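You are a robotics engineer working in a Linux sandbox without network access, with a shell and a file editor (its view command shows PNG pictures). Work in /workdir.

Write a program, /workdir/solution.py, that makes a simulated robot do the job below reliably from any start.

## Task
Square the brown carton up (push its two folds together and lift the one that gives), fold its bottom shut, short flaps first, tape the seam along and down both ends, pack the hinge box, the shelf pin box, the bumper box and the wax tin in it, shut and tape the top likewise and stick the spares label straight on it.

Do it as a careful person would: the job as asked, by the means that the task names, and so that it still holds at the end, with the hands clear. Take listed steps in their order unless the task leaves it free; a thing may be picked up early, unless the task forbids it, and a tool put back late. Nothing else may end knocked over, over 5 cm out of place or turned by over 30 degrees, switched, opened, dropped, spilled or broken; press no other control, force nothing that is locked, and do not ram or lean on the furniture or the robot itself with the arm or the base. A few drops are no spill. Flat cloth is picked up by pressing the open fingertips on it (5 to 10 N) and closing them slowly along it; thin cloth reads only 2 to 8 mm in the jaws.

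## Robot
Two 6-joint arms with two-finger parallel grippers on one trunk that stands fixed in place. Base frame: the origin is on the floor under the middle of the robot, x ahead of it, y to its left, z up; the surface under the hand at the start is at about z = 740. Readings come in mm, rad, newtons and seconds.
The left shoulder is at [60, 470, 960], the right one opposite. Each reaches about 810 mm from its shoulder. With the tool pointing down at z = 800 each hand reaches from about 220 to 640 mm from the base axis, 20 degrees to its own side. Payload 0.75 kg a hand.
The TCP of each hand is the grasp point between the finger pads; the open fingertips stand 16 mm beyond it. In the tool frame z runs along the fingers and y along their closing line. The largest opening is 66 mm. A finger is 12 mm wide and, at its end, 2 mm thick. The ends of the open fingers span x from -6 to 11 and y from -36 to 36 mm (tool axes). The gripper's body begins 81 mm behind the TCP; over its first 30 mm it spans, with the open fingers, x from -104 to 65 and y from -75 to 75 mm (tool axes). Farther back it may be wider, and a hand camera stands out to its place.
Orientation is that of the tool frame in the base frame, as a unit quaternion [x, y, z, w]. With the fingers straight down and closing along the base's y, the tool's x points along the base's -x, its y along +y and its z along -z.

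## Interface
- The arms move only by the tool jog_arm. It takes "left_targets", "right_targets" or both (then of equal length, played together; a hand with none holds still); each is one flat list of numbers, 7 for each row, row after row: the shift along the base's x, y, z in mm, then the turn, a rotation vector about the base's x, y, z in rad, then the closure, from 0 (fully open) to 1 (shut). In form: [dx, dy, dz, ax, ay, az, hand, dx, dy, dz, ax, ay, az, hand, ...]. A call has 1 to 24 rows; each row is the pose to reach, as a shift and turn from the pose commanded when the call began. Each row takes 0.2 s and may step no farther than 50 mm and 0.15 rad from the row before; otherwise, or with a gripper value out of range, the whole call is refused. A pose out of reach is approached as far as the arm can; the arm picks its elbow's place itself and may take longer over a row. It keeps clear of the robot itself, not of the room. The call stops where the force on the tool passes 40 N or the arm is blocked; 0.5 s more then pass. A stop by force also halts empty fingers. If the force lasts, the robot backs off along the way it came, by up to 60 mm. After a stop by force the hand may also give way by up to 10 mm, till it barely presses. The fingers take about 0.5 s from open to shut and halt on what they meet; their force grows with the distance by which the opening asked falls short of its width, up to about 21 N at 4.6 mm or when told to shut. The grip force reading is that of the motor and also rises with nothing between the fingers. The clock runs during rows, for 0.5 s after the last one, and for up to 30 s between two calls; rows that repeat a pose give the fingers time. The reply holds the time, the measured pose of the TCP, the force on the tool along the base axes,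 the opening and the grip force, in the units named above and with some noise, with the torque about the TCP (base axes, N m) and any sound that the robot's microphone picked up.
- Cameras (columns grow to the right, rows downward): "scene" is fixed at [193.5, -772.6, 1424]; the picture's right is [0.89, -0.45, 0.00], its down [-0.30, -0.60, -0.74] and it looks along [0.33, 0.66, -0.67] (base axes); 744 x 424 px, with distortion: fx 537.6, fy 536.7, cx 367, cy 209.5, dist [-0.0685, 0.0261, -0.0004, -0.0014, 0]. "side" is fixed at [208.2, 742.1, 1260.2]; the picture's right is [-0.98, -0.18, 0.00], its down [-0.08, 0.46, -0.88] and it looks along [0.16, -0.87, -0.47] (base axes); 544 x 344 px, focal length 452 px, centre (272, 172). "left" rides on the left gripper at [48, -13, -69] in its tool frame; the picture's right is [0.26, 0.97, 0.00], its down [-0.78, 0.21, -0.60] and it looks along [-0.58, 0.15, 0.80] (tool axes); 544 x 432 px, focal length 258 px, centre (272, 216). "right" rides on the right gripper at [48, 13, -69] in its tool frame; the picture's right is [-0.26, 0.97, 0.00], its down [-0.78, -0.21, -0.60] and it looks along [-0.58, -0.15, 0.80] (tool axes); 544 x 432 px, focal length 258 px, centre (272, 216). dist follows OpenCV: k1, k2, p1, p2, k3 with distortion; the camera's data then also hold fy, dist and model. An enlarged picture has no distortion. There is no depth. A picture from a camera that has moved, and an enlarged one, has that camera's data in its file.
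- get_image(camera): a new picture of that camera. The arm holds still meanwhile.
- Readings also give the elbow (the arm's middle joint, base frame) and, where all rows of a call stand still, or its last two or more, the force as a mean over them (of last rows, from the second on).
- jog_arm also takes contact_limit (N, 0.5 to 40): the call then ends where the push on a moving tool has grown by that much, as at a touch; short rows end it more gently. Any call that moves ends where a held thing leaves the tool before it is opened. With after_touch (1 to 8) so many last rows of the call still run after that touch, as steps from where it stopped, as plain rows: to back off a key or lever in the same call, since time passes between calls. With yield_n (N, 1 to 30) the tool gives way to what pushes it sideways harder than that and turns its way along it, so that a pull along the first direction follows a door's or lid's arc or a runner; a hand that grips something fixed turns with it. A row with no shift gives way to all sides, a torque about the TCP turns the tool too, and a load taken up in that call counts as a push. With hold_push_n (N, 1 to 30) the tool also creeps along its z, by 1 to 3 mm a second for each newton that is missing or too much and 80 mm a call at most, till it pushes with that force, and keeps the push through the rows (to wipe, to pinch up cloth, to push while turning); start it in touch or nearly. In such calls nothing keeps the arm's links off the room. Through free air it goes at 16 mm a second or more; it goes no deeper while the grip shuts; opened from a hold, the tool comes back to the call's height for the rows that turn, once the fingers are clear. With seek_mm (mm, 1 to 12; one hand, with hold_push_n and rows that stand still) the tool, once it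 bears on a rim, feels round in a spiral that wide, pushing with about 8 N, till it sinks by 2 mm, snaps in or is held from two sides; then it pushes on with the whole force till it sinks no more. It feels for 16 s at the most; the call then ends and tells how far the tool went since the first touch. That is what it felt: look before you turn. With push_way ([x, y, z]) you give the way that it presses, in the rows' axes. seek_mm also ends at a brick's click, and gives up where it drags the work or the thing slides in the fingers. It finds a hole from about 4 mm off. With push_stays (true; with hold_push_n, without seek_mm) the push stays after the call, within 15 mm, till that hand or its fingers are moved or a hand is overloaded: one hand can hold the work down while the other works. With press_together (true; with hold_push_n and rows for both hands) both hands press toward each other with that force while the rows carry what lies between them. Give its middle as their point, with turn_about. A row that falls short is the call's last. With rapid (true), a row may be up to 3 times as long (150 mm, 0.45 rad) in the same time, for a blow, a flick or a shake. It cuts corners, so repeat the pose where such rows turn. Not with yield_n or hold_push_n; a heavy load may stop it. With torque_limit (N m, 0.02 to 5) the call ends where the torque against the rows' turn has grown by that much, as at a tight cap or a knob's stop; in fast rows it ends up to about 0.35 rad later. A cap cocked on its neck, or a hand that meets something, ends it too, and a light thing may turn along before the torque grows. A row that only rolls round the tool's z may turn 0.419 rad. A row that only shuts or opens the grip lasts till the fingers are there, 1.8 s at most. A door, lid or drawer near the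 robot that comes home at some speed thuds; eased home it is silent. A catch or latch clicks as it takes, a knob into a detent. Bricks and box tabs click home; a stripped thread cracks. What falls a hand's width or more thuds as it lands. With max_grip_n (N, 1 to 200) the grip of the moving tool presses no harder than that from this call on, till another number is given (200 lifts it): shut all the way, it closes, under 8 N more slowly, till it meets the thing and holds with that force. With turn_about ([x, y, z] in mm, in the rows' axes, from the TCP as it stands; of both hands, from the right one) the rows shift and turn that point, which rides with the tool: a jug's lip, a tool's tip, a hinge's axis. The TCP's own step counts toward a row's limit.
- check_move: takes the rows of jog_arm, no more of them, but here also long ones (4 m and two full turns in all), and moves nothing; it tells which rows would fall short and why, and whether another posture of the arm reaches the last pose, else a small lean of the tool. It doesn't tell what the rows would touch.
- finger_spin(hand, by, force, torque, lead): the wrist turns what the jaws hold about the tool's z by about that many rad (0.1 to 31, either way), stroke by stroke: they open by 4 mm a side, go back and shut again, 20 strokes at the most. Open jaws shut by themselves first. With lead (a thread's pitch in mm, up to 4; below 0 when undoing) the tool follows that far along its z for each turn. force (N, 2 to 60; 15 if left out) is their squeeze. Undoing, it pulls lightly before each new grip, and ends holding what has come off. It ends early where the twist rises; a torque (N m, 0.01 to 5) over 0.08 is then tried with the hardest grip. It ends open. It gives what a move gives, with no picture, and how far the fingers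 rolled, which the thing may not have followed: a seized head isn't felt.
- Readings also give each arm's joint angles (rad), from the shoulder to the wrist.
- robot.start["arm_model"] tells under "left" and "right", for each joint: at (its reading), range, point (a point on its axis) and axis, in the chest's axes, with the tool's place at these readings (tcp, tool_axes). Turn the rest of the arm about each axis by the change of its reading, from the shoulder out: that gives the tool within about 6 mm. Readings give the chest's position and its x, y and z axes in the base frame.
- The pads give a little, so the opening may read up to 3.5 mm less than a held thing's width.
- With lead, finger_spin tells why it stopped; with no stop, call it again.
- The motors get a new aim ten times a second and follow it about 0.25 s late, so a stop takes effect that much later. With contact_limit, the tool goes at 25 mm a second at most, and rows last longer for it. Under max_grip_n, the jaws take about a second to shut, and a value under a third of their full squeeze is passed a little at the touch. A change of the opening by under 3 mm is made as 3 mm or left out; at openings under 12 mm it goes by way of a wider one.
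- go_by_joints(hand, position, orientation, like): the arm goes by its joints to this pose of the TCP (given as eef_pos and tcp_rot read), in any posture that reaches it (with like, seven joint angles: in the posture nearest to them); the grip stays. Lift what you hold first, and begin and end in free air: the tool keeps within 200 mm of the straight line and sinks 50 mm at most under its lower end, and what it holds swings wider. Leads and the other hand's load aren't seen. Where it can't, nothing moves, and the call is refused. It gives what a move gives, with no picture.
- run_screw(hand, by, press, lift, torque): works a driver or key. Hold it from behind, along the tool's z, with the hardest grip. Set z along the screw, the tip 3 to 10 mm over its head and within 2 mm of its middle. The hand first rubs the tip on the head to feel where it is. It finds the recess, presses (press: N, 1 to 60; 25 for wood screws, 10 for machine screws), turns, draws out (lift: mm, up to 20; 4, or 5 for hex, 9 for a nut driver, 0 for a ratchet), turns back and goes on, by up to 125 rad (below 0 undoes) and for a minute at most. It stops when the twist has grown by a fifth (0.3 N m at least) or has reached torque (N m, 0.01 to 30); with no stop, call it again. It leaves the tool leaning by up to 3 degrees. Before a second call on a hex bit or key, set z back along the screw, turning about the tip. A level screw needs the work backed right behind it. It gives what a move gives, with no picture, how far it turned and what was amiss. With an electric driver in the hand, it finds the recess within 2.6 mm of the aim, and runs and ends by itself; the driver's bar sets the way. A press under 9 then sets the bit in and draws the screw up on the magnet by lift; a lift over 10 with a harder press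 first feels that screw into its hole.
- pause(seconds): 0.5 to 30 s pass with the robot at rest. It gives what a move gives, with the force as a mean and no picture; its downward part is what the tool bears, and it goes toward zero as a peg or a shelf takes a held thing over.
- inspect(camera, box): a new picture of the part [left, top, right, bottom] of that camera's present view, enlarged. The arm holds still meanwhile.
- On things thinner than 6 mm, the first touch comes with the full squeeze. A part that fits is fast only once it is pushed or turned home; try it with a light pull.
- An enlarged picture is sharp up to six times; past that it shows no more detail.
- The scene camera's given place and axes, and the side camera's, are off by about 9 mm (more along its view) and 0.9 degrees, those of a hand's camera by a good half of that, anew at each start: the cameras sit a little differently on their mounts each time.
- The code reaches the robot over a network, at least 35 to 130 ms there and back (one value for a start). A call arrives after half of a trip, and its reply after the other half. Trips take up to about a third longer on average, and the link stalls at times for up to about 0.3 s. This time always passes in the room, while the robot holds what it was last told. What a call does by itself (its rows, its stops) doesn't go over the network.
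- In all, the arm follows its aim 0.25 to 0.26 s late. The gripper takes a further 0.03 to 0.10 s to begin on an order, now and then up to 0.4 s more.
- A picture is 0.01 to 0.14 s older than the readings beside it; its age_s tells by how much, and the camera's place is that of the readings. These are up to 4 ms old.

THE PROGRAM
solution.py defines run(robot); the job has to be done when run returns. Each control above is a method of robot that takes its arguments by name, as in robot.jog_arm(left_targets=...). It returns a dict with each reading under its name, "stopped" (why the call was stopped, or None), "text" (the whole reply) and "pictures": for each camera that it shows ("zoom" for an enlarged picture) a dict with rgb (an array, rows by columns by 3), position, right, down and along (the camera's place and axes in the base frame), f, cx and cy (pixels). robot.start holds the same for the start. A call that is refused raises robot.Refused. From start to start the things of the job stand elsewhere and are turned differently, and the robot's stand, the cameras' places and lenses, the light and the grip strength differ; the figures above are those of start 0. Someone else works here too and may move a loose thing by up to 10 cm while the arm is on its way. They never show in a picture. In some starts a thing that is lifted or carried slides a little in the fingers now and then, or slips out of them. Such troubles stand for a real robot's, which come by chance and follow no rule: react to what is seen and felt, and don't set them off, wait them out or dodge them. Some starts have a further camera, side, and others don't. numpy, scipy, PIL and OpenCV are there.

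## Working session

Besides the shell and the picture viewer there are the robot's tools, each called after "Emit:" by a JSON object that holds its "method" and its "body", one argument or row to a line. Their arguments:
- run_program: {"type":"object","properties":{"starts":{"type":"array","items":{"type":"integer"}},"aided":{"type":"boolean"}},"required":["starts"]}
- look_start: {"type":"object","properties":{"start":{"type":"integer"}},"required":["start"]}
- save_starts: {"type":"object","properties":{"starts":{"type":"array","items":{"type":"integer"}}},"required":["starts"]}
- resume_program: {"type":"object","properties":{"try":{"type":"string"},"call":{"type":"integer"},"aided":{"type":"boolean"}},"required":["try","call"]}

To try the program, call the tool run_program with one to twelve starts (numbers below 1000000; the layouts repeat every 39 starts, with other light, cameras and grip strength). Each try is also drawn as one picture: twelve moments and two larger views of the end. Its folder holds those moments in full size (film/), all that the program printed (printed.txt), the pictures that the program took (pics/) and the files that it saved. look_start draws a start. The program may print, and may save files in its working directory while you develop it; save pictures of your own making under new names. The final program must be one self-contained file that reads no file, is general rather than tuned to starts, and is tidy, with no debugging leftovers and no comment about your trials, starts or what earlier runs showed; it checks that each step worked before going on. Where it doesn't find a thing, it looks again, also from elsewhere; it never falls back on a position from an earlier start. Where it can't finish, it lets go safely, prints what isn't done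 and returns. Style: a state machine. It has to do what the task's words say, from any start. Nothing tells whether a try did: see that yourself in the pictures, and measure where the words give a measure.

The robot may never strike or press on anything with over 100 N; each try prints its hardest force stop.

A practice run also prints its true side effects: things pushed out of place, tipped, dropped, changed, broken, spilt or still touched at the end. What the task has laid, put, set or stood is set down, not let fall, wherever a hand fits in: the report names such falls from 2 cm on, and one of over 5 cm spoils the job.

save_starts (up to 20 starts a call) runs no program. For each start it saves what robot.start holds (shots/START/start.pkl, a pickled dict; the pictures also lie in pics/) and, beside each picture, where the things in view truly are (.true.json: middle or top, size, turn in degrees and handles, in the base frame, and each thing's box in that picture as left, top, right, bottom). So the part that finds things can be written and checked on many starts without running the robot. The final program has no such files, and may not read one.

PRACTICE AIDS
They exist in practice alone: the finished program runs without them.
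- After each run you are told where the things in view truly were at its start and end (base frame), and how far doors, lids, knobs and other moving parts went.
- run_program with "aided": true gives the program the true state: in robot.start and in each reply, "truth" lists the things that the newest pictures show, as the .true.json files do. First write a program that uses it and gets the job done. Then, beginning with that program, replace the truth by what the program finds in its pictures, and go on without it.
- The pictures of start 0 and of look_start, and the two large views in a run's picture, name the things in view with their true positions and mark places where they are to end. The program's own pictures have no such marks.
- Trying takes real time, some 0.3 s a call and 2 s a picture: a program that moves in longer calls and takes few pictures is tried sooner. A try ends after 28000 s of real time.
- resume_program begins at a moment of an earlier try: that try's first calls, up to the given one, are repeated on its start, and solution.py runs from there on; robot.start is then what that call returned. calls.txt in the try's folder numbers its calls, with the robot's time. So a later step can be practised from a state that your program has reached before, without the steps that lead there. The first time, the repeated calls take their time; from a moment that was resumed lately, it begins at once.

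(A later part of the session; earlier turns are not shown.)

```bash
cd /workdir; cat src/d_worker.py src/e_prepare.py
```

```text
# ------------------------------------------------------- moving among things

class Worker(Rig):
    """The robot with what it knows of the things around it."""

    PARK = vec(0, -0.1, 1.5, 0, 1.75, 0)

    def __init__(self, robot):
        super().__init__(robot)
        self.things = []

    def obstacles(self, *without):
        return [TRUNK, *(box for thing in self.things if thing.place is not None and thing not in without
                         for box in thing.boxes())]

    def other_arm(self, hand):
        arm = self.arms[LEFT if hand == RIGHT else RIGHT]
        return [Box.spanning((-115, 65), (-75, 75), (-240, -60)).moved(*arm.pose()),
                Box.spanning((-25, 20), (-50, 50), (-60, 16)).moved(*arm.pose())]

    def clearance(self, hand, Q, boxes, grip=None):
        """For each posture: how far the hand, its load and the forearm stay from boxes, and the hand's body from the table."""
        arm = self.arms[hand]
        local = np.vstack([arm.carried, finger_points(66 * (1 - (arm.grip if grip is None else grip))), HAND_BODY])
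        hands, forearms = [], []
        for q in Q:
            p, R = arm.pose(q)
            hands.append(p + local @ R.T)
            forearms.append(np.linspace(*arm.chain(q + arm.errors[:6])[2][2:4], 7))
        hands = np.array(hands)
        return np.min([distances(hands, boxes).min(1), distances(np.array(forearms), boxes).min(1) - 45,
                       hands[:, -len(HAND_BODY):, 2].min(1) - TABLE], axis=0)

    def rate(self, hand, way, boxes=(), grip=None, start=None):
        """The best joint track along a way, and a mark: 1 is comfortable, 0 is the limit of what can be done."""
        arm, poses = self.arms[hand], dense(way)
        best = -9.0, None
        for q in arm.solutions(*poses[0]) if start is None else [start]:
            Q = arm.track(poses, q)
            mark = min(arm.margin(Q) / 0.15, 1)
            if mark > 0 and boxes:
                mark = min(mark, self.clearance(hand, Q, boxes, grip).min() / 10)
            mark -= 0.01 * np.abs(q - arm.q).sum()
            if mark > best[0]:
                best = mark, Q
        return best

    def choose(self, options, ways_of, boxes=(), grip=None):
        """The first option that is comfortable for all hands that it gives a way, else the best; and the postures to begin in."""
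        best = -0.1, None, None
        for option in options:
            mark, postures = 1, {}
            for h, way in ways_of(option).items():
                own, Q = self.rate(h, way, boxes, grip)
                mark = min(mark, own)
                if mark <= best[0]:
                    break
                postures[h] = Q[0]
            else:
                best = mark, option, postures
            if mark > 0.85:
                break
        if best[2] is None:
            raise Failure("the hands find no way to do this step")
        return best[1:]

    def raised(self, hand, q, height):
        """A posture above this one, drawn toward the shoulder as far as the reach demands."""
        arm = self.arms[hand]
        p, R = arm.pose(q)
        for back in (0, 40, 80, 120):
            Q = arm.track(dense([(p, R), (p + height * EZ + back * unit((arm.shoulder - p) * (1, 1, 0)), R)]), q)
            if arm.margin(Q) > 0:
                return Q[-1]
        return q

    def route(self, hand, goal):
        """Postures that lead to a goal clear of everything."""
        arm, boxes = self.arms[hand], [TOP, *self.obstacles(), *self.other_arm(hand)]
        wanted = min(22, self.clearance(hand, [arm.q, goal], boxes).min() - 2)
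        best = -np.inf, None
        for up, down, via in ((0, 0, 0), (0, 80, 0), (80, 0, 0), (80, 80, 0), (0, 160, 0), (160, 0, 0), (160, 160, 0),
                              (0, 0, 1), (100, 100, 1), (240, 240, 0), (200, 200, 1)):
            route = [*[self.raised(hand, arm.q, up)] * (up > 0), *[self.PARK] * via,
                     *[self.raised(hand, goal, down)] * (down > 0), goal]
            room = self.clearance(hand, arm.between([arm.q, *route]), boxes).min()
            if room >= wanted:
                return route
            best = max(best, (room, route), key=lambda item: item[0])
        if best[0] < min(0, wanted - 5):
            raise Failure(f"the {hand} arm finds no free way")
        return best[1]

    def travel(self, goals, grip=None):
        """Bring the arms into postures through free air."""
        for h in goals:
            if grip is not None:
                self.arms[h].grip = grip
        if goals:
            self.sweep({h: self.route(h, q) for h, q in goals.items()})

    def view(self, hand):
        return View(self.arms[hand], self.robot.get_image(camera=hand)["pictures"][hand], self.opening(hand))

    def look(self, target, distance, sights):
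        """Pictures of a target; each hand takes the first of its sights (azimuth, tilt) that it can."""
        goals = {}
        for h, options in sights.items():
            options = itertools.product(options, (distance, 0.85 * distance, 1.15 * distance), (0, 180, 90, -90))
            goals |= self.choose(options, lambda o: {h: [eye(target, o[1], *o[0], o[2])]},
                                 [TOP, *self.obstacles(), *self.other_arm(h)], 0)[1]
        self.travel(goals, 0)
        return [self.view(h) for h in sights]

    def park(self, *hands):
        self.travel({h: self.PARK for h in hands if np.abs(self.arms[h].q - self.PARK).max() > 0.1})

    def withdraw(self, hand):
        """Take a hand straight up, if it is down among the things."""
        arm = self.arms[hand]
        height = TABLE + 260 - arm.pose()[0][2]
        if height > 0:
            self.lift_off({hand: []})
            self.move({hand: [arm.pose(self.raised(hand, arm.q, min(height, 130)))]}, 20)

    def heard(self, sound):
        return sum(line.count(sound) for line in self.reply["text"].splitlines() if line.startswith("heard"))

    def wait(self, seconds):
        self.read(self.robot.pause(seconds=seconds))


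# ------------------------------------------------------------ getting ready

class Preparing(Worker):
    """The states that find the things and make room for the carton."""

    SURVEY = {  # postures that show the table from many sides
        LEFT: ((0.75, 0.19, 1.22, 0.4, 1.49, 0.61), (-0.1, 0.23, 2.28, 1.41, 1.31, -0.13),
               (0.34, 0.32, 1.9, 1.64, 0.67, 1.56), (1.36, -0.31, 2.4, -0.98, 0.89, 0.16),
               (1.35, 0.79, 0.96, -0.97, 0.92, 2.54), (1, 0.91, 0.7, -0.27, 0.77, 1.64),
               (1.32, 0.79, 0.99, -0.76, 1.37, 0.74), (0.8, 0.68, 0.88, -0.1, 1.52, -0.93),
               (1.6, 0.86, 0.84, -1.1, 1.68, -2.26), (0.53, 0.13, 1.25, 0.3, 1.77, 0.52)),
        RIGHT: ((0.34, -0.04, 1.48, 0.4, 1.7, 0.28), (-0.42, 0.42, 1.91, 1.5, 1.22, 1.64),
                (0.16, -0.16, 2.52, 1.86, 0.82, 0.3), (0.66, -0.15, 2.5, 1.8, 0.48, -0.72),
                (0.64, 0.06, 2.13, 0.64, 0.36, -1.66), (1.14, 0.82, 0.76, -0.55, 1.58, 0.76),
                (1.31, 0.86, 0.92, -1.05, 1.89, -0.25), (1.28, 0.84, 0.9, -1.21, 1.63, -2.04),
                (1.03, 0.83, 0.79, -0.67, 1.3, -2.56), (-0.06, -0.06, 1.47, 0.05, 1.88, -0.06))}

    def __init__(self, robot):
        super().__init__(robot)
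        self.flat, self.carton, self.feeder, self.label, self.gun = Flat(), Carton(), Feeder(), Label(), Gun()
        self.goods = [Good("hinge box", "blue", 100, 52, 40), Good("wax tin", "yellow", 54, 54, 34, True),
                      Good("shelf pin box", "red", 70, 45, 30), Good("bumper box", "green", 75, 48, 25)]
        self.things = [self.flat, self.carton, self.feeder, self.gun, *self.goods]
        self.views, self.points, self.table = [], None, None
        self.failures = Counter()
        self.tape = np.zeros(len(Carton.PIECES), bool)
        self.pressed = np.zeros(len(Carton.PIECES))  # from 2 on, a piece counts as taped even if it does not look so
        self.former = None  # the carton as it was before it was turned
        self.packed = []
        self.carrying = None  # the hand, the good, the hold, and where the good was taken
        self.bench = self.station = None  # where the carton is squared up, and where it stands to be shut

    def calibrate(self):
        """Look at the table from many postures, and work the errors of the arms out."""
        self.park(*HANDS)
        change = len(self.views) * vec(0.003, -0.002, 0, 0, 0, 0.003)
        for h in HANDS:
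            for q in self.SURVEY[h]:
                self.sweep({h: [vec(*q) + change]})
                self.views.append(self.view(h))
            self.sweep({h: [self.PARK]})
        self.points = calibrate(self.views)
        for h, arm in self.arms.items():
            arm.table_tone = table_tone([view for view in self.views if view.arm is arm])
        return self.survey

    def survey(self):
        self.table = Table(self.views)
        overviews = [self.views[i] for i in (0, 9, -10, -1)]
        things = [self.flat, self.feeder, self.gun, *self.goods]
        for thing in things:
            if not (thing.search(overviews, self.table) or thing.search(self.views, self.table)):
                self.find(thing)
        level(self.arms.values(), self.points, [self.flat, self.feeder, *self.goods])
        for view in self.views:
            view.settle()
        self.table = Table(self.views)
        for thing in things:
            thing.refit(overviews)
        self.views = []
        return self.lay_out

    def find(self, thing):
        """Look for a thing all over the table, from one place after another."""
        views = []
        for i in (0, 9, 5, 6):
            for h in HANDS:
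                self.park(LEFT if h == RIGHT else RIGHT)
                self.travel({h: vec(*self.SURVEY[h][i])}, 0)
                views.append(self.view(h))
            if thing.search(views, self.table):
                return
        raise Failure(f"the {thing.name} is not to be found")

    def confirm(self, thing, view):
        """Bring a thing's place up to date from a close view; False if it is no longer about where it was."""
        before = thing.place
        if not (thing.refit([view]) or thing.search([view], self.table, near=130)):
            self.find(thing)
            return False
        return np.linalg.norm((thing.place - before)[:2]) < 20

    # Moving the goods

    def holds(self, good):
        """Poses of the hand in a good's frame, the upright ones first."""
        for pitch, roll in ((0, 0), (17, 0), (-17, 0), (30, 0), (-27, 0), (43, 0), (17, 12), (17, -12), (35, 12), (35, -12)):
            for yaw in range(0, 360, 30 if good.is_round else 180):
                R = rz(yaw) @ rx(roll) @ lean(-EX, pitch)
                lowest = (finger_points(good.size[1]) @ R.T)[:, 2].min()
                yield max(good.size[2] - 12, 5 - lowest) * EZ, R

    def approach(self, good, hold, place=None):
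        grasp = held(good.pose(place), hold)
        return [shifted(grasp, 130 * unit(EZ - grasp[1][:, 2])), shifted(grasp, (good.size[2] + 8) * EZ), grasp]

    def take(self, hand, good, hold):
        """Grip a good that the hand hovers over."""
        arm, (_, above, grasp) = self.arms[hand], self.approach(good, hold)
        arm.grip = closure(good.size[1] + 18)
        self.place({hand: above}, 1.5)
        self.place({hand: grasp}, 2.5, 1, step=15)
        self.grip({hand: 1}, max_grip_n=16)
        if not self.has(hand, good) or apart(self.pose(hand), grasp)[0] > 8:
            self.grip({hand: 0})
            self.move({hand: [above]})
            raise Failure(f"the {good.name} is not in the grip")
        arm.load, arm.carried = 1.2 * EZ, (good.bulk[0].points(25) - hold[0]) @ hold[1]
        self.carrying, good.place = (hand, good, hold, good.place), None

    def has(self, hand, good):
        return -5 < self.opening(hand) - good.size[1] < 5

    def carry(self, way, step):
        """Move the hand that holds a good, and make sure that it still does."""
        hand, good, _, origin = self.carrying
        self.move({hand: way}, step)
        if not self.has(hand, good):
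            self.arms[hand].unload()
            self.carrying, good.place = None, origin
            self.grip({hand: 0}, max_grip_n=200)
            self.withdraw(hand)
            self.find(good)
            raise Failure(f"the {good.name} slipped out of the grip")

    def let_go(self, place, way):
        """Open the hand on its good, which stands at a place, and draw it back along a way."""
        hand, good, *_ = self.carrying
        self.arms[hand].unload()
        self.carrying, good.place = None, vec(*place)
        self.move({hand: [self.arms[hand].aim]}, free=False)
        self.grip({hand: closure(good.size[1] + 10)}, max_grip_n=200)
        self.move({hand: way}, step=25)

    def carriage(self, good, hold, place, height):
        """The way from where a good is to a place on the table."""
        start, end = held(good.pose(), hold), held(good.pose(place), hold)
        return [start, shifted(start, height * EZ), shifted(end, height * EZ), end]

    def plan_transfer(self, hand, good, places):
        """A hold, a place and a carrying height that bring a good to the first of these places that works."""
        arm, boxes = self.arms[hand], self.obstacles(good, self.flat)
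        grip, best = closure(good.size[1] + 18), (0, None)
        for hold in self.holds(good):
            mark, Q = self.rate(hand, self.approach(good, hold), boxes, grip)
            if mark <= best[0]:
                continue
            for place in places:
                way = self.carriage(good, hold, place, 0)
                path = np.linspace(good.bulk[0].moved(*good.pose()).points(25), good.boxes(place)[0].points(25), 12)
                height = next(z for z in (12, 28, 52, 88) if z == 88 or distances(path + z * EZ, self.obstacles(good)).min() > 8)
                way = self.carriage(good, hold, place, height)
                both = min(mark, self.rate(hand, way, boxes, closure(good.size[1] + 12), Q[-1])[0])
                if both > best[0]:
                    best = both, (hold, place, height, Q[0])
                if both > min(0.8, mark - 0.1):
                    break
            if best[0] > 0.7:
                break
        return best[1]

    def transfer(self, hand, good, places):
        """Move a good to one of these places; False if this hand cannot."""
        for _ in range(3):
            plan = self.plan_transfer(hand, good, places)
            if not plan:
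                return False
            hold, place, height, q = plan
            self.make_way(hand)
            self.travel({hand: q}, 0)
            if self.confirm(good, self.view(hand)):
                break
        else:
            raise Failure(f"the {good.name} does not stay in its place")
        way = self.carriage(good, hold, place, height)
        self.take(hand, good, hold)
        self.carry(way[1:3], 25)
        self.set_down(place)
        return True

    def set_down(self, place):
        hand, good, hold, _ = self.carrying
        *away, down = self.approach(good, hold, place)
        self.place({hand: down}, 2.5, 1, step=12)
        self.let_go(place, away[::-1])
        if not good.refit([self.view(hand)]):
            self.find(good)

    def put_back(self):
        """Take the good that is being carried back to where it was."""
        hand, good, hold, origin = self.carrying
        self.withdraw(hand)
        self.travel(self.choose([0], lambda _: {hand: self.approach(good, hold, origin)})[1])
        self.carry(self.approach(good, hold, origin)[1:2], 25)
        self.set_down(origin)

    def make_way(self, hand):
        """Get the other hand out of the way."""
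        self.park(LEFT if hand == RIGHT else RIGHT)

    def free_places(self, good, xs, ys, yaws, room=()):
        """Places on the table where a good fits with room for the fingers, the nearest first."""
        boxes, found = [*self.obstacles(good), *room], []
        reach = good.bulk[0].points(25)
        for place in corners(xs, ys, yaws):
            p, R = good.pose(place)
            if (self.table.inside(p + 0.8 * reach @ R.T).min() > 0 and distances(p + reach @ R.T, boxes).min() > 10
                    and distances(p + corners((-15, 15), (-good.size[1] / 2, good.size[1] / 2), (20,)) @ R.T, boxes).min() > 24):
                found.append(place)
        return sorted(found, key=lambda place: np.linalg.norm((place - good.place)[:2])
                      + 0.3 * abs(wrap(place[2] - good.place[2], 360)))

    def work_room(self):
        """The part of the table that the carton and the hands need."""
        fold = Box.spanning((-150, 150), (-206, 275), (0, 100))
        return [Box.spanning((0, self.station[0] + 175), (-500, 85), (TABLE, TABLE + 100)),
                *(fold.moved(*self.flat.pose(place)) for place in (self.flat.place, self.bench))]

    def clear(self):
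        """Set the goods aside that are in the way."""
        room = self.work_room()
        crowding = [good for good in self.goods if distances(good.boxes()[0].points(15), room).min() < 0]
        if not crowding:
            return self.drag
        for good in sorted(crowding, key=lambda good: -good.place[1]):
            yaws = [good.place[2]] if good.is_round else range(0, 360, 30)
            places = self.free_places(good, np.arange(220, 500, 15), np.arange(110, 440, 15), yaws, room)
            if self.transfer(LEFT, good, places[:40]):
                return self.clear
        for good in crowding:
            if self.transfer(RIGHT, good, self.free_places(good, np.arange(280, 400, 15), (0, 20, 40), range(0, 360, 30))):
                return self.clear
        raise Failure("no room is to be made for the carton")
```

```bash
cd /workdir; cat src/f_erect.py src/z_job.py
```

```text
# ------------------------------------------- squaring the carton, turning it

class Squaring(namedtuple("Squaring", "origin axes x shift flip slant")):
    """The hands' poses while the flat carton opens to an angle: the left one blocks a fold, the right one lifts the other.

    They meet the folds at x, and take the carton to the right by shift."""

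    TILT = 18

    def point(self, angle, y, z):
        return self.origin + self.axes @ vec(self.x, y - self.shift * np.clip((angle - 50) / 35, 0, 1), z)

    def lifter(self, angle, out=0, up=0, depth=None):
        """One fingertip reaches below the top of the fold by depth; by default so far that the other comes to bear."""
        cos, sin = np.cos(np.radians(angle)), np.sin(np.radians(angle))
        depth = depth or np.interp(angle, (70, 84), (16, 20.4))
        y = -35 - 171 * cos - 3.7 * sin + depth * min(np.tan(np.radians(self.TILT)), cos / sin)
        return tip_at(self.point(angle, y - out, 7 + 170 * sin - depth + up),
                      self.axes @ rx(self.TILT) @ rz(90 - 90 * self.flip) @ DOWN, 3.5, -33 * self.flip)

    def blocker(self, angle, out=0, up=0):
        azimuth, tilt = self.slant
        return tip_at(self.point(angle, 204 + out, 13 * np.sin(np.radians(tilt)) + up),
                      lean(self.axes @ rz(azimuth) @ EY, tilt) @ rz(180))


class Erecting(Preparing):
    """The states that square the carton up, stand it on an end, spin it and roll it over."""

    def lay_out(self):
        """Choose where the carton is to be squared up and where it is to stand."""
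        self.station = self.choose_station(-150)
        moves = sorted(corners(np.arange(-90, 91, 15), np.arange(-30, 106, 15), (0,)), key=np.linalg.norm)
        fixed = [TRUNK, *self.feeder.boxes(), *self.gun.boxes()]
        best = -np.inf, None
        for move in moves:
            place = self.flat.place + move
            if move.any() and distances(self.flat.boxes(place)[0].points(25), fixed).min() < 12:
                continue
            mark = self.plan_squaring(place, fixed)[0] - np.linalg.norm(move) / 300
            if mark > best[0]:
                best = mark, place
            if best[0] > 0.8 - np.linalg.norm(move) / 300:
                break
        self.bench = best[1]
        return self.clear

    def choose_station(self, y):
        """A place near this y at which the carton has room to spin."""
        wish = vec(np.clip(self.table.front + 110, 350, 385), y)
        places = corners(wish[0] + np.arange(-15, 16, 5), y + np.arange(-60, 61, 5), (TABLE + 20,))
        room = distances(places[:, None] + drum(0, 0, 152, (0,)), [*self.feeder.boxes(), *self.gun.boxes()]).min(1)
        return places[np.argmax(10 * np.minimum(room, 22) - np.linalg.norm(places[:, :2] - wish, axis=1)), :2]

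    def see_carton(self, hands=HANDS):
        """Look at the carton from both sides and bring what is known of it up to date.

        Once its bottom is shut, its outline is much the same every way up; the tape tells whether it has turned."""
        guesses = [self.carton, *filter(None, [self.former])]
        for tilts, turns in (((45, 35, 55), (10, 30, -10, 50)), ((30, 20), (50, 70, 30))):
            sights = {h: [(SIDE[h] * (90 + turn_), tilt) for turn_ in turns for tilt in tilts] for h in hands}
            views = self.look(self.carton.pose()[0] + 20 * EZ, 400, sights)
            fits = [copy.copy(guess) for guess in guesses]
            marks = [guess.refit(views, self.table, list(guess.place + corners((0, -50, 50), (0, -50, 50), (0,)))) for guess in fits]
            if max(marks) > 0.6:
                marks = [mark + 0.05 * guess.taped(views, -1 if guess.floored else 1).sum() for mark, guess in zip(marks, fits)]
                marks[0] += 0.08
                vars(self.carton).update(vars(fits[np.argmax(marks)]))
                self.former, self.marks = None, marks
                return views
        raise Failure("the carton is not as it should be")

    def see_flat(self):
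        centre = self.flat.pose()[0]
        views = self.look(centre, 400, {h: [(SIDE[h] * (90 + a), tilt) for tilt in (35, 45) for a in (10, 30, 50)] for h in HANDS})
        if not (self.flat.refit(views) or self.flat.search(views, self.table)):
            self.find(self.flat)

    def drag(self):
        """Slide the flat carton under the fingertips to where it can be squared up."""
        self.see_flat()
        move = (self.bench - self.flat.place) * (1, 1, 0)
        if np.linalg.norm(move) < 10:
            return self.crack
        centre, axes = self.flat.pose()

        def way(option):
            touch = tip_at(centre + axes @ vec(0, 5, 13), axes @ rz(option[0]) @ lean(-EX, option[1]), 3.5)
            return {RIGHT: [shifted(touch, 40 * EZ), touch, shifted(touch, move), shifted(touch, move + 40 * EZ)]}

        option, postures = self.choose(itertools.product((90, 45, 0, 135), (0, 8)), way, self.obstacles(self.flat), 0)
        above, touch, there, off = way(option)[RIGHT]
        self.travel(postures, 0)
        self.place({RIGHT: shifted(touch, 8 * EZ)})
        self.move({RIGHT: [touch]}, 8, {RIGHT: [ZERO, -8 * EZ]})
        self.move({RIGHT: [there]}, 10, {RIGHT: -8 * EZ + 4 * unit(move)})
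        self.move({RIGHT: [off]}, 15)
        self.flat.place = self.bench
        return self.drag

    def plan_squaring(self, place, boxes, angle=2):
        """The mark of the best way to square the carton up at a place, that way, and the postures to begin in."""
        origin, axes = self.flat.pose(place)
        tube = Carton()
        for shift in (0, 30, 60, 90, 120):
            tube.place, tube.shear = vec(*(origin + axes @ vec(0, 146 - shift, 0))[:2], place[2]), 135
            if min(distances(box.points(30), boxes).min() for box in tube.boxes()) > 12:
                break
        best = -np.inf, None, None
        for x in (-10, -25, 8):
            lifts = []
            for flip in (1, -1):
                plan = Squaring(origin, axes, x, shift, flip, None)
                way = [plan.lifter(angle, 12, 50), plan.lifter(angle, 12, 4), *map(plan.lifter, np.linspace(angle + 8, 135, 6))]
                lifts.append((*self.rate(RIGHT, way, boxes, 0), plan))
            lift_mark, lift, plan = max(lifts, key=lambda result: result[0])
            if lift_mark <= best[0]:
                continue
            for slant in ((0, 25), (20, 25), (0, 30), (20, 30), (35, 30), (20, 35), (35, 35)):
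                plan = plan._replace(slant=slant)
                mark, block = self.rate(LEFT, [plan.blocker(0, 8, 50), plan.blocker(0, 8), plan.blocker(90)], boxes, 1)
                if min(lift_mark, mark) > max(best[0], -0.3):
                    best = min(lift_mark, mark), plan, {LEFT: block[0], RIGHT: lift[0]}
                if best[0] > 0.8:
                    return best
        return best

    def reach_folds(self, angle):
        """Set the left fingertips on the table beside one fold, with the right hand over the other."""
        _, plan, postures = self.plan_squaring(self.flat.place if angle == 2 else self.bench,
                                               self.obstacles(self.flat, self.carton), angle)
        if not plan:
            raise Failure("the hands cannot get at the carton's folds")
        self.arms[LEFT].grip, self.arms[RIGHT].grip = 1, 0
        self.travel(postures)
        self.place({LEFT: plan.blocker(0, 8, 6), RIGHT: plan.lifter(angle, 12, 9 if angle == 2 else 0)})
        self.move({LEFT: [plan.blocker(0, 8)]}, 4, {LEFT: [ZERO, -8 * EZ]})
        return plan

    def push_folds(self, plan, stages, up=0, depth=None):
        """Go through stages: angle, gap, push along the carton, and how hard the left and the right hand press down."""
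        along = plan.axes[:, 1]
        return self.move({LEFT: [plan.blocker(a, gap) for a, gap, *_ in stages[1:]],
                          RIGHT: [plan.lifter(a, gap, up, depth) for a, gap, *_ in stages[1:]]}, 7,
                         {LEFT: [-f * along - z * EZ for *_, f, z, _ in stages], RIGHT: [f * along - z * EZ for *_, f, _, z in stages]})

    def crack(self):
        """Push the folds together and lift the one that gives. Lying flat, it gives only to a push at mid thickness."""
        plan = self.reach_folds(2)
        self.move({RIGHT: [plan.lifter(2, 12, 0, 12)]}, 4, {RIGHT: [ZERO, -5 * EZ]})
        up = self.pose(RIGHT)[0][2] - self.arms[RIGHT].aim[0][2] + (0, -1.5, 1.5, -3, 0.7)[self.failures["crack"] % 5]
        self.place({RIGHT: plan.lifter(2, 8, up, 3.5)}, 1, 3)
        give = max(abs(np.diff([arm.lead(arm.q, k * plan.axes[:, 1])[0] for k in (0, 1)])[0]) for arm in self.arms.values())
        push = min(16, 0.105 / give)
        stages = [(2, 8, 0, 8, 0), *((2, 0, f, 10, 0) for f in np.linspace(2, push, 5))]
        stopped = self.push_folds(plan, stages, up, 3.5)
        span = apart(*map(self.pose, HANDS))[0]
        stages = [stages[-1], *((a, 0, push, 10, 0) for a in (6, 10, 16)), (22, 0, 0.8 * push, 8, 0), (30, 0, 0.6 * push, 6, 0)]
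        opened = not (stopped or self.push_folds(plan, stages, up, 3.5)) and 8 < span - apart(*map(self.pose, HANDS))[0] < 24
        stages = [stages[-1], *((a, 0, 7, 5, 0) for a in (40, 50, 60, 50, 40))] if opened else [(30, 0, 0, 3, 0)]
        self.push_folds(plan, [*stages, (30, 0, 3, 3, 0), *((a, 4, 0, 2, 0) for a in (22, 12, 5)[:1 if opened else 3])], up, 3.5)
        self.move({h: [shifted(self.pose(h), SIDE[h] * 20 * plan.axes[:, 1] + z * EZ) for z in (3, 60)] for h in HANDS})
        if not opened:
            raise Failure("the carton does not open")
        self.carton.place, self.carton.shear, self.flat.place = self.flat.place, 16, None
        return self.assess

    def square(self):
        """Push on, and bend the walls so far past square that they spring back to square."""
        carton = self.carton
        self.bench = carton.place - rz(carton.place[2]) @ vec(0, 84 - 85 * np.cos(np.radians(carton.shear)), 0)
        plan = self.reach_folds(carton.shear)
        angles = np.linspace(carton.shear, 82, 8)
        self.push_folds(plan, [(angles[0], 8, 0, 8, 0), *((a, 0, 7, 5, 0) for a in angles), (87, 0, 6, 3, 7), (92, 0, 6, 3, 15)])
        self.move({LEFT: [plan.blocker(90, 25, 25), plan.blocker(90, 90, 90), plan.blocker(90, 170, 200)]})
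        self.move({RIGHT: [plan.lifter(a) for a in range(99, 135, 7)]}, 10, {RIGHT: 5 * plan.axes[:, 1] - 14 * EZ})
        self.wait(10)
        self.move({RIGHT: [plan.lifter(a, 0, 4) for a in range(127, 70, -7)]}, 12, free=False)
        self.move({RIGHT: [plan.lifter(72, 15, 20), plan.lifter(72, 20, 70)]})
        carton.place, carton.shear = vec(*plan.point(90, 75, 0)[:2], carton.place[2]), 86
        return self.assess

    def spin(self):
        """Give the standing carton a quarter turn: two fingertips push opposite walls."""
        carton = self.carton
        across = carton.place[2] < -45
        start, end = carton.place + vec(0, 0, 90) * across, vec(*self.station, -90)
        half, lever = (124, 60) if across else (89, 90)
        height, shares = carton.pose()[0][2] + 30, np.linspace(0, 1, 10)

        def at(h, style, k, out=0, up=0):
            x, y, yaw = start + k * (end - start)
            point = vec(x, y, height + up) + SIDE[h] * rz(yaw) @ vec(-half - out - np.interp(yaw, (-45, 0), (0, 8)), lever, 0)
            return tip_at(point, lean(rz(style[0]) @ EY * SIDE[h], style[1]), -3)

        def way(h, style):
            return [at(h, style, 0, 20, 65), at(h, style, 0, 18), *(at(h, style, k) for k in shares),
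                    at(h, style, 1, 20), at(h, style, 1, 20, 65)]

        ways, postures = {}, {}
        for h in HANDS:
            styles = itertools.product((2 - 6 * SIDE[h], -12 * SIDE[h], 8 * SIDE[h]), (50, 42, 58, 35))
            style, posture = self.choose(styles, lambda style: {h: way(h, style)}, self.obstacles(carton), 1)
            ways[h], postures[h] = way(h, style), posture[h]
        self.travel(postures, 1)
        self.place({h: ways[h][1] for h in HANDS}, 3)
        self.former, carton.place = copy.copy(carton), vec(*self.station, 0 if across else -90)
        pushes = [ZERO, *(rz(-90 * k) @ EX * (0.5 + 1.5 * carton.floored) for k in shares), ZERO]
        self.move({h: ways[h][2:-1] for h in HANDS}, 12, {h: SIDE[h] * np.array(pushes) for h in HANDS})
        self.move({h: ways[h][-1:] for h in HANDS})
        if across:
            self.pressed = self.pressed[::-1]
        return self.assess

    def shift(self):
        """Clamp the standing carton by its ends and slide it to its station."""
        carton = self.carton
        start, goal, height = carton.place, vec(*self.station, 0), carton.pose()[0][2] + 32

        def at(h, slant, k, out=0, up=0):
            x, y, yaw = start + k * (goal - start)
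            back = SIDE[h] * rz(yaw) @ EY
            return tip_at(vec(x, y, height + up) + (124 + out) * back, lean(back, slant), -6)

        def ways(slant):
            return {h: [at(h, slant, 0, 30, 70), at(h, slant, 0, 14), at(h, slant, 1), at(h, slant, 1, 30, 70)] for h in HANDS}

        slant, postures = self.choose((76, 68, 58), ways, self.obstacles(carton), 0)
        stages = [(0, 0, 0), (0, 0, 0), (0, 0, 3), (0, 0, 7), (1, 0, 7), (1, 0, 7), (1, 0, 3), (1, 0, 0), (1, 4, 0), (1, 20, 0)]
        drag = (0.5 + carton.floored) * unit((goal - start) * (1, 1, 0))
        self.travel(postures, 0)
        self.place({h: way[1] for h, way in ways(slant).items()})
        self.move({h: [at(h, slant, k, out) for k, out, _ in stages[1:]] for h in HANDS}, 8,
                  {h: [-SIDE[h] * f * EY + drag * k * (f > 0) for k, _, f in stages] for h in HANDS})
        carton.place = goal
        self.move({h: way[-1:] for h, way in ways(slant).items()})
        return self.assess

    def roll(self):
        """Clamp the carton by its ends and roll it away from the robot, so that its open end faces the robot."""
        carton = self.carton
        start, fixed = carton.place, self.obstacles(carton)

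        def pose(goal, angle, lift=0):
            x, y, yaw = start + angle / 90 * (goal - start)
            t = np.radians(angle)
            return vec(x, y, TABLE + 89 * np.sin(t) + 136 * np.cos(t) + lift), rz(yaw) @ ry(angle)

        def at(h, option, angle, lift=0, out=0):
            goal, twist, slant = option
            back = SIDE[h] * EY
            return held(pose(goal, angle, lift), tip_at(vec(-30, 0, 0) + (124 + out) * back, ry(-twist) @ lean(back, slant), -6))

        def ways(option):
            return {h: [shifted(at(h, option, 0, 0, 30), 60 * EZ), at(h, option, 0, 0, 14), *(at(h, option, a, 14) for a in (0, 30, 60, 90)),
                        at(h, option, 90, -2, 22), shifted(at(h, option, 90, 0, 40), 90 * EZ)] for h in HANDS}

        def room(goal):
            body = Box.spanning((-89, 89), (-124, 124), (-136, 53)).points(30)
            return min(distances(p + body @ R.T, fixed).min() for p, R in (pose(goal, a) for a in (30, 60, 90)))

        def ease(goal):
            rolled.place = goal
            return min(self.plan_standing(rolled, station)[0], 0.8)

        rolled, station = Carton(), self.choose_station(-155)
        rolled.floored = True
        goals = [goal for goal in corners((460, 435, 410), start[1] + vec(0, -25, 25), (0,)) if room(goal) > 10]
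        goals = sorted(goals, key=ease, reverse=True)[:3]
        option, postures = self.choose(((goal, twist, slant) for slant in (76, 72) for goal in goals for twist in (45, 60, 30)),
                                       ways, fixed, 0)

        def squeeze(stages, step):
            self.move({h: [at(h, option, *stage[:3]) for stage in stages[1:]] for h in HANDS}, step,
                      {h: [-SIDE[h] * f * EY + 0.6 * (lift > 0) * EZ for _, lift, _, f in stages] for h in HANDS})

        self.travel(postures, 0)
        self.place({h: way[1] for h, way in ways(option).items()})
        squeeze([(0, 0, 0, f) for f in (0, 0, 3, 6, 9)], 6)
        squeeze([(a, 14, 0, 9) for a in (0, *range(0, 91, 10))], 15)
        squeeze([(90, 14, 0, 9), *((90, -2, out, f) for out, f in ((0, 9), (0, 6.5), (0, 4), (0, 2), (0, 0), (3, 0), (8, 0), (22, 0)))], 6)
        self.former, self.station, rolled.place = copy.copy(carton), station, option[0]
        vars(carton).update(vars(rolled))
        self.move({h: way[-1:] for h, way in ways(option).items()})
        return self.assess

    def plan_standing(self, carton, station):
        """The mark of the best way to pinch a lying carton's upper flap and swing it up, that way, and the posture to begin in."""
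        start, yaw, shear = carton.pose()[0], carton.place[2], np.radians(carton.shear)
        rise, boxes = 52.5 if carton.floored else 136, self.obstacles(self.carton)
        best = -1, None, None
        for skew, y, flip in itertools.product((25, 40, 10, 55), (0, -25), (1, -1)):
            def at(angle, lift=0, depth=115):
                k, t = angle / 90, np.radians(angle)
                centre = vec(*(start[:2] + k * (station - start[:2])), TABLE + 89 * np.cos(t) + rise * np.sin(t) + lift)
                hold = vec(86.5 * np.sin(shear), y - 86.5 * np.cos(shear), depth), frame(rx(skew) @ -EZ, flip * EX)
                return held((centre, rz(yaw * (1 - k)) @ ry(angle - 90)), hold)

            way = [at(0, depth=170), at(0), *(at(a, 22) for a in range(10, 81, 10)), at(90, 14), at(90), at(90, depth=175)]
            mark, Q = self.rate(RIGHT, way, boxes, 0.3)
            if mark > best[0]:
                best = mark, way, Q[0]
            if mark > 0.85:
                break
        return best

    def stand(self):
        """Pinch the upper flap of the lying carton and swing it up, so that the carton stands on its other end."""
        carton, arm = self.carton, self.arms[RIGHT]
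        mark, way, posture = self.plan_standing(carton, self.station)
        if mark < -0.1:
            raise Failure("the hand cannot get at the carton's upper flap")
        before, grasp, *swing, down, off = way
        self.park(LEFT)
        self.travel({RIGHT: posture}, 0.3)
        self.place({RIGHT: before})
        self.place({RIGHT: grasp}, step=20)
        self.grip({RIGHT: 1})
        self.former, arm.load = copy.copy(carton), 1.2 * EZ
        carton.lying, carton.place = False, vec(*self.station, 0)
        self.move({RIGHT: [*swing, down]}, 15)
        arm.load = ZERO
        self.grip({RIGHT: 0.5})
        self.move({RIGHT: [off]})
        return self.assess


# --------------------------------------------------------------------- the job

class Job(Labelling):
    """The state machine. A state does one step and returns the next state; most return to `assess`."""

    MOST_STEPS, MOST_FAILURES = 170, 5

    def work(self):
        state = self.calibrate
        for _ in range(self.MOST_STEPS):
            state = self.step(state)
            if state is None:
                return
            if max(self.failures.values(), default=0) >= self.MOST_FAILURES:
                break
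        self.give_up()

    def step(self, state):
        try:
            return state()
        except (Failure, self.robot.Refused) as failure:
            print(f"{state.__name__}: {failure}")
            self.failures[state.__name__] += 1
            return self.recover

    def assess(self):
        """Look at the carton and go on with the step that it needs."""
        carton = self.carton
        if self.bench is None:
            return self.lay_out
        if self.flat.place is not None:
            return self.clear
        views = self.see_carton()
        if carton.lying:
            return self.stand if carton.floored or carton.shear > 79 else self.square
        if carton.place[2] < -45:
            return self.spin
        if self.label.stuck:
            return self.finish
        if (np.abs(carton.place - (*self.station, 0)) > (16, 16, 6)).any() and self.failures["shift"] < 2:
            return self.shift
        if carton.floored and self.unpacked():
            return self.flare if carton.long.max() > -30 else self.pack
        if carton.long.min() < 78:
            return self.fold_short if carton.short.min() < 85 else self.fold_long
        self.tape = carton.taped(views) | (self.pressed >= 2)
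        if not self.tape[:9].all():
            return self.hold_seam
        if not self.tape.all():
            return self.spin
        return self.fetch_label if carton.floored else self.roll

    def recover(self):
        """After a failure: put down what the hands hold, take them out of the work, and go on from what is to be seen."""
        if self.views or self.table is None:
            return self.calibrate
        if self.gun.hold is not None:
            self.withdraw(RIGHT)
            return self.return_gun
        if self.label.hold is not None:
            self.withdraw(RIGHT)
            return self.stick_label
        if self.carrying:
            self.put_back()
        self.grip(dict.fromkeys(HANDS, 0.6), max_grip_n=200)
        for h in HANDS:
            self.withdraw(h)
        return self.assess

    def finish(self):
        """Make sure that the label lies on the carton, and take the hands away."""
        skew = self.label_skew()
        self.park(*HANDS)
        print(f"The carton is packed, taped and labelled; the label is {abs(skew):.0f} degrees off the seam.")

    def give_up(self):
        """Put down what can be put down, take the hands away, and say what is left."""
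        def park():
            self.park(*HANDS)

        if self.step(self.recover) == self.return_gun:
            self.step(self.return_gun)
        self.step(park)
        carton = self.carton
        done = {"squaring the carton up": carton.place is not None and carton.shear > 79,
                "shutting and taping the bottom": carton.floored or self.tape.all(),
                **{f"packing the {good.name}": good in self.packed for good in self.goods},
                "shutting and taping the top": not self.unpacked() and carton.long.min() > 78 and self.tape.all(),
                "sticking the label on": False}
        print("Not done:", ", ".join(step for step in done if not done[step]))


def run(robot):
    Job(robot).work()
```

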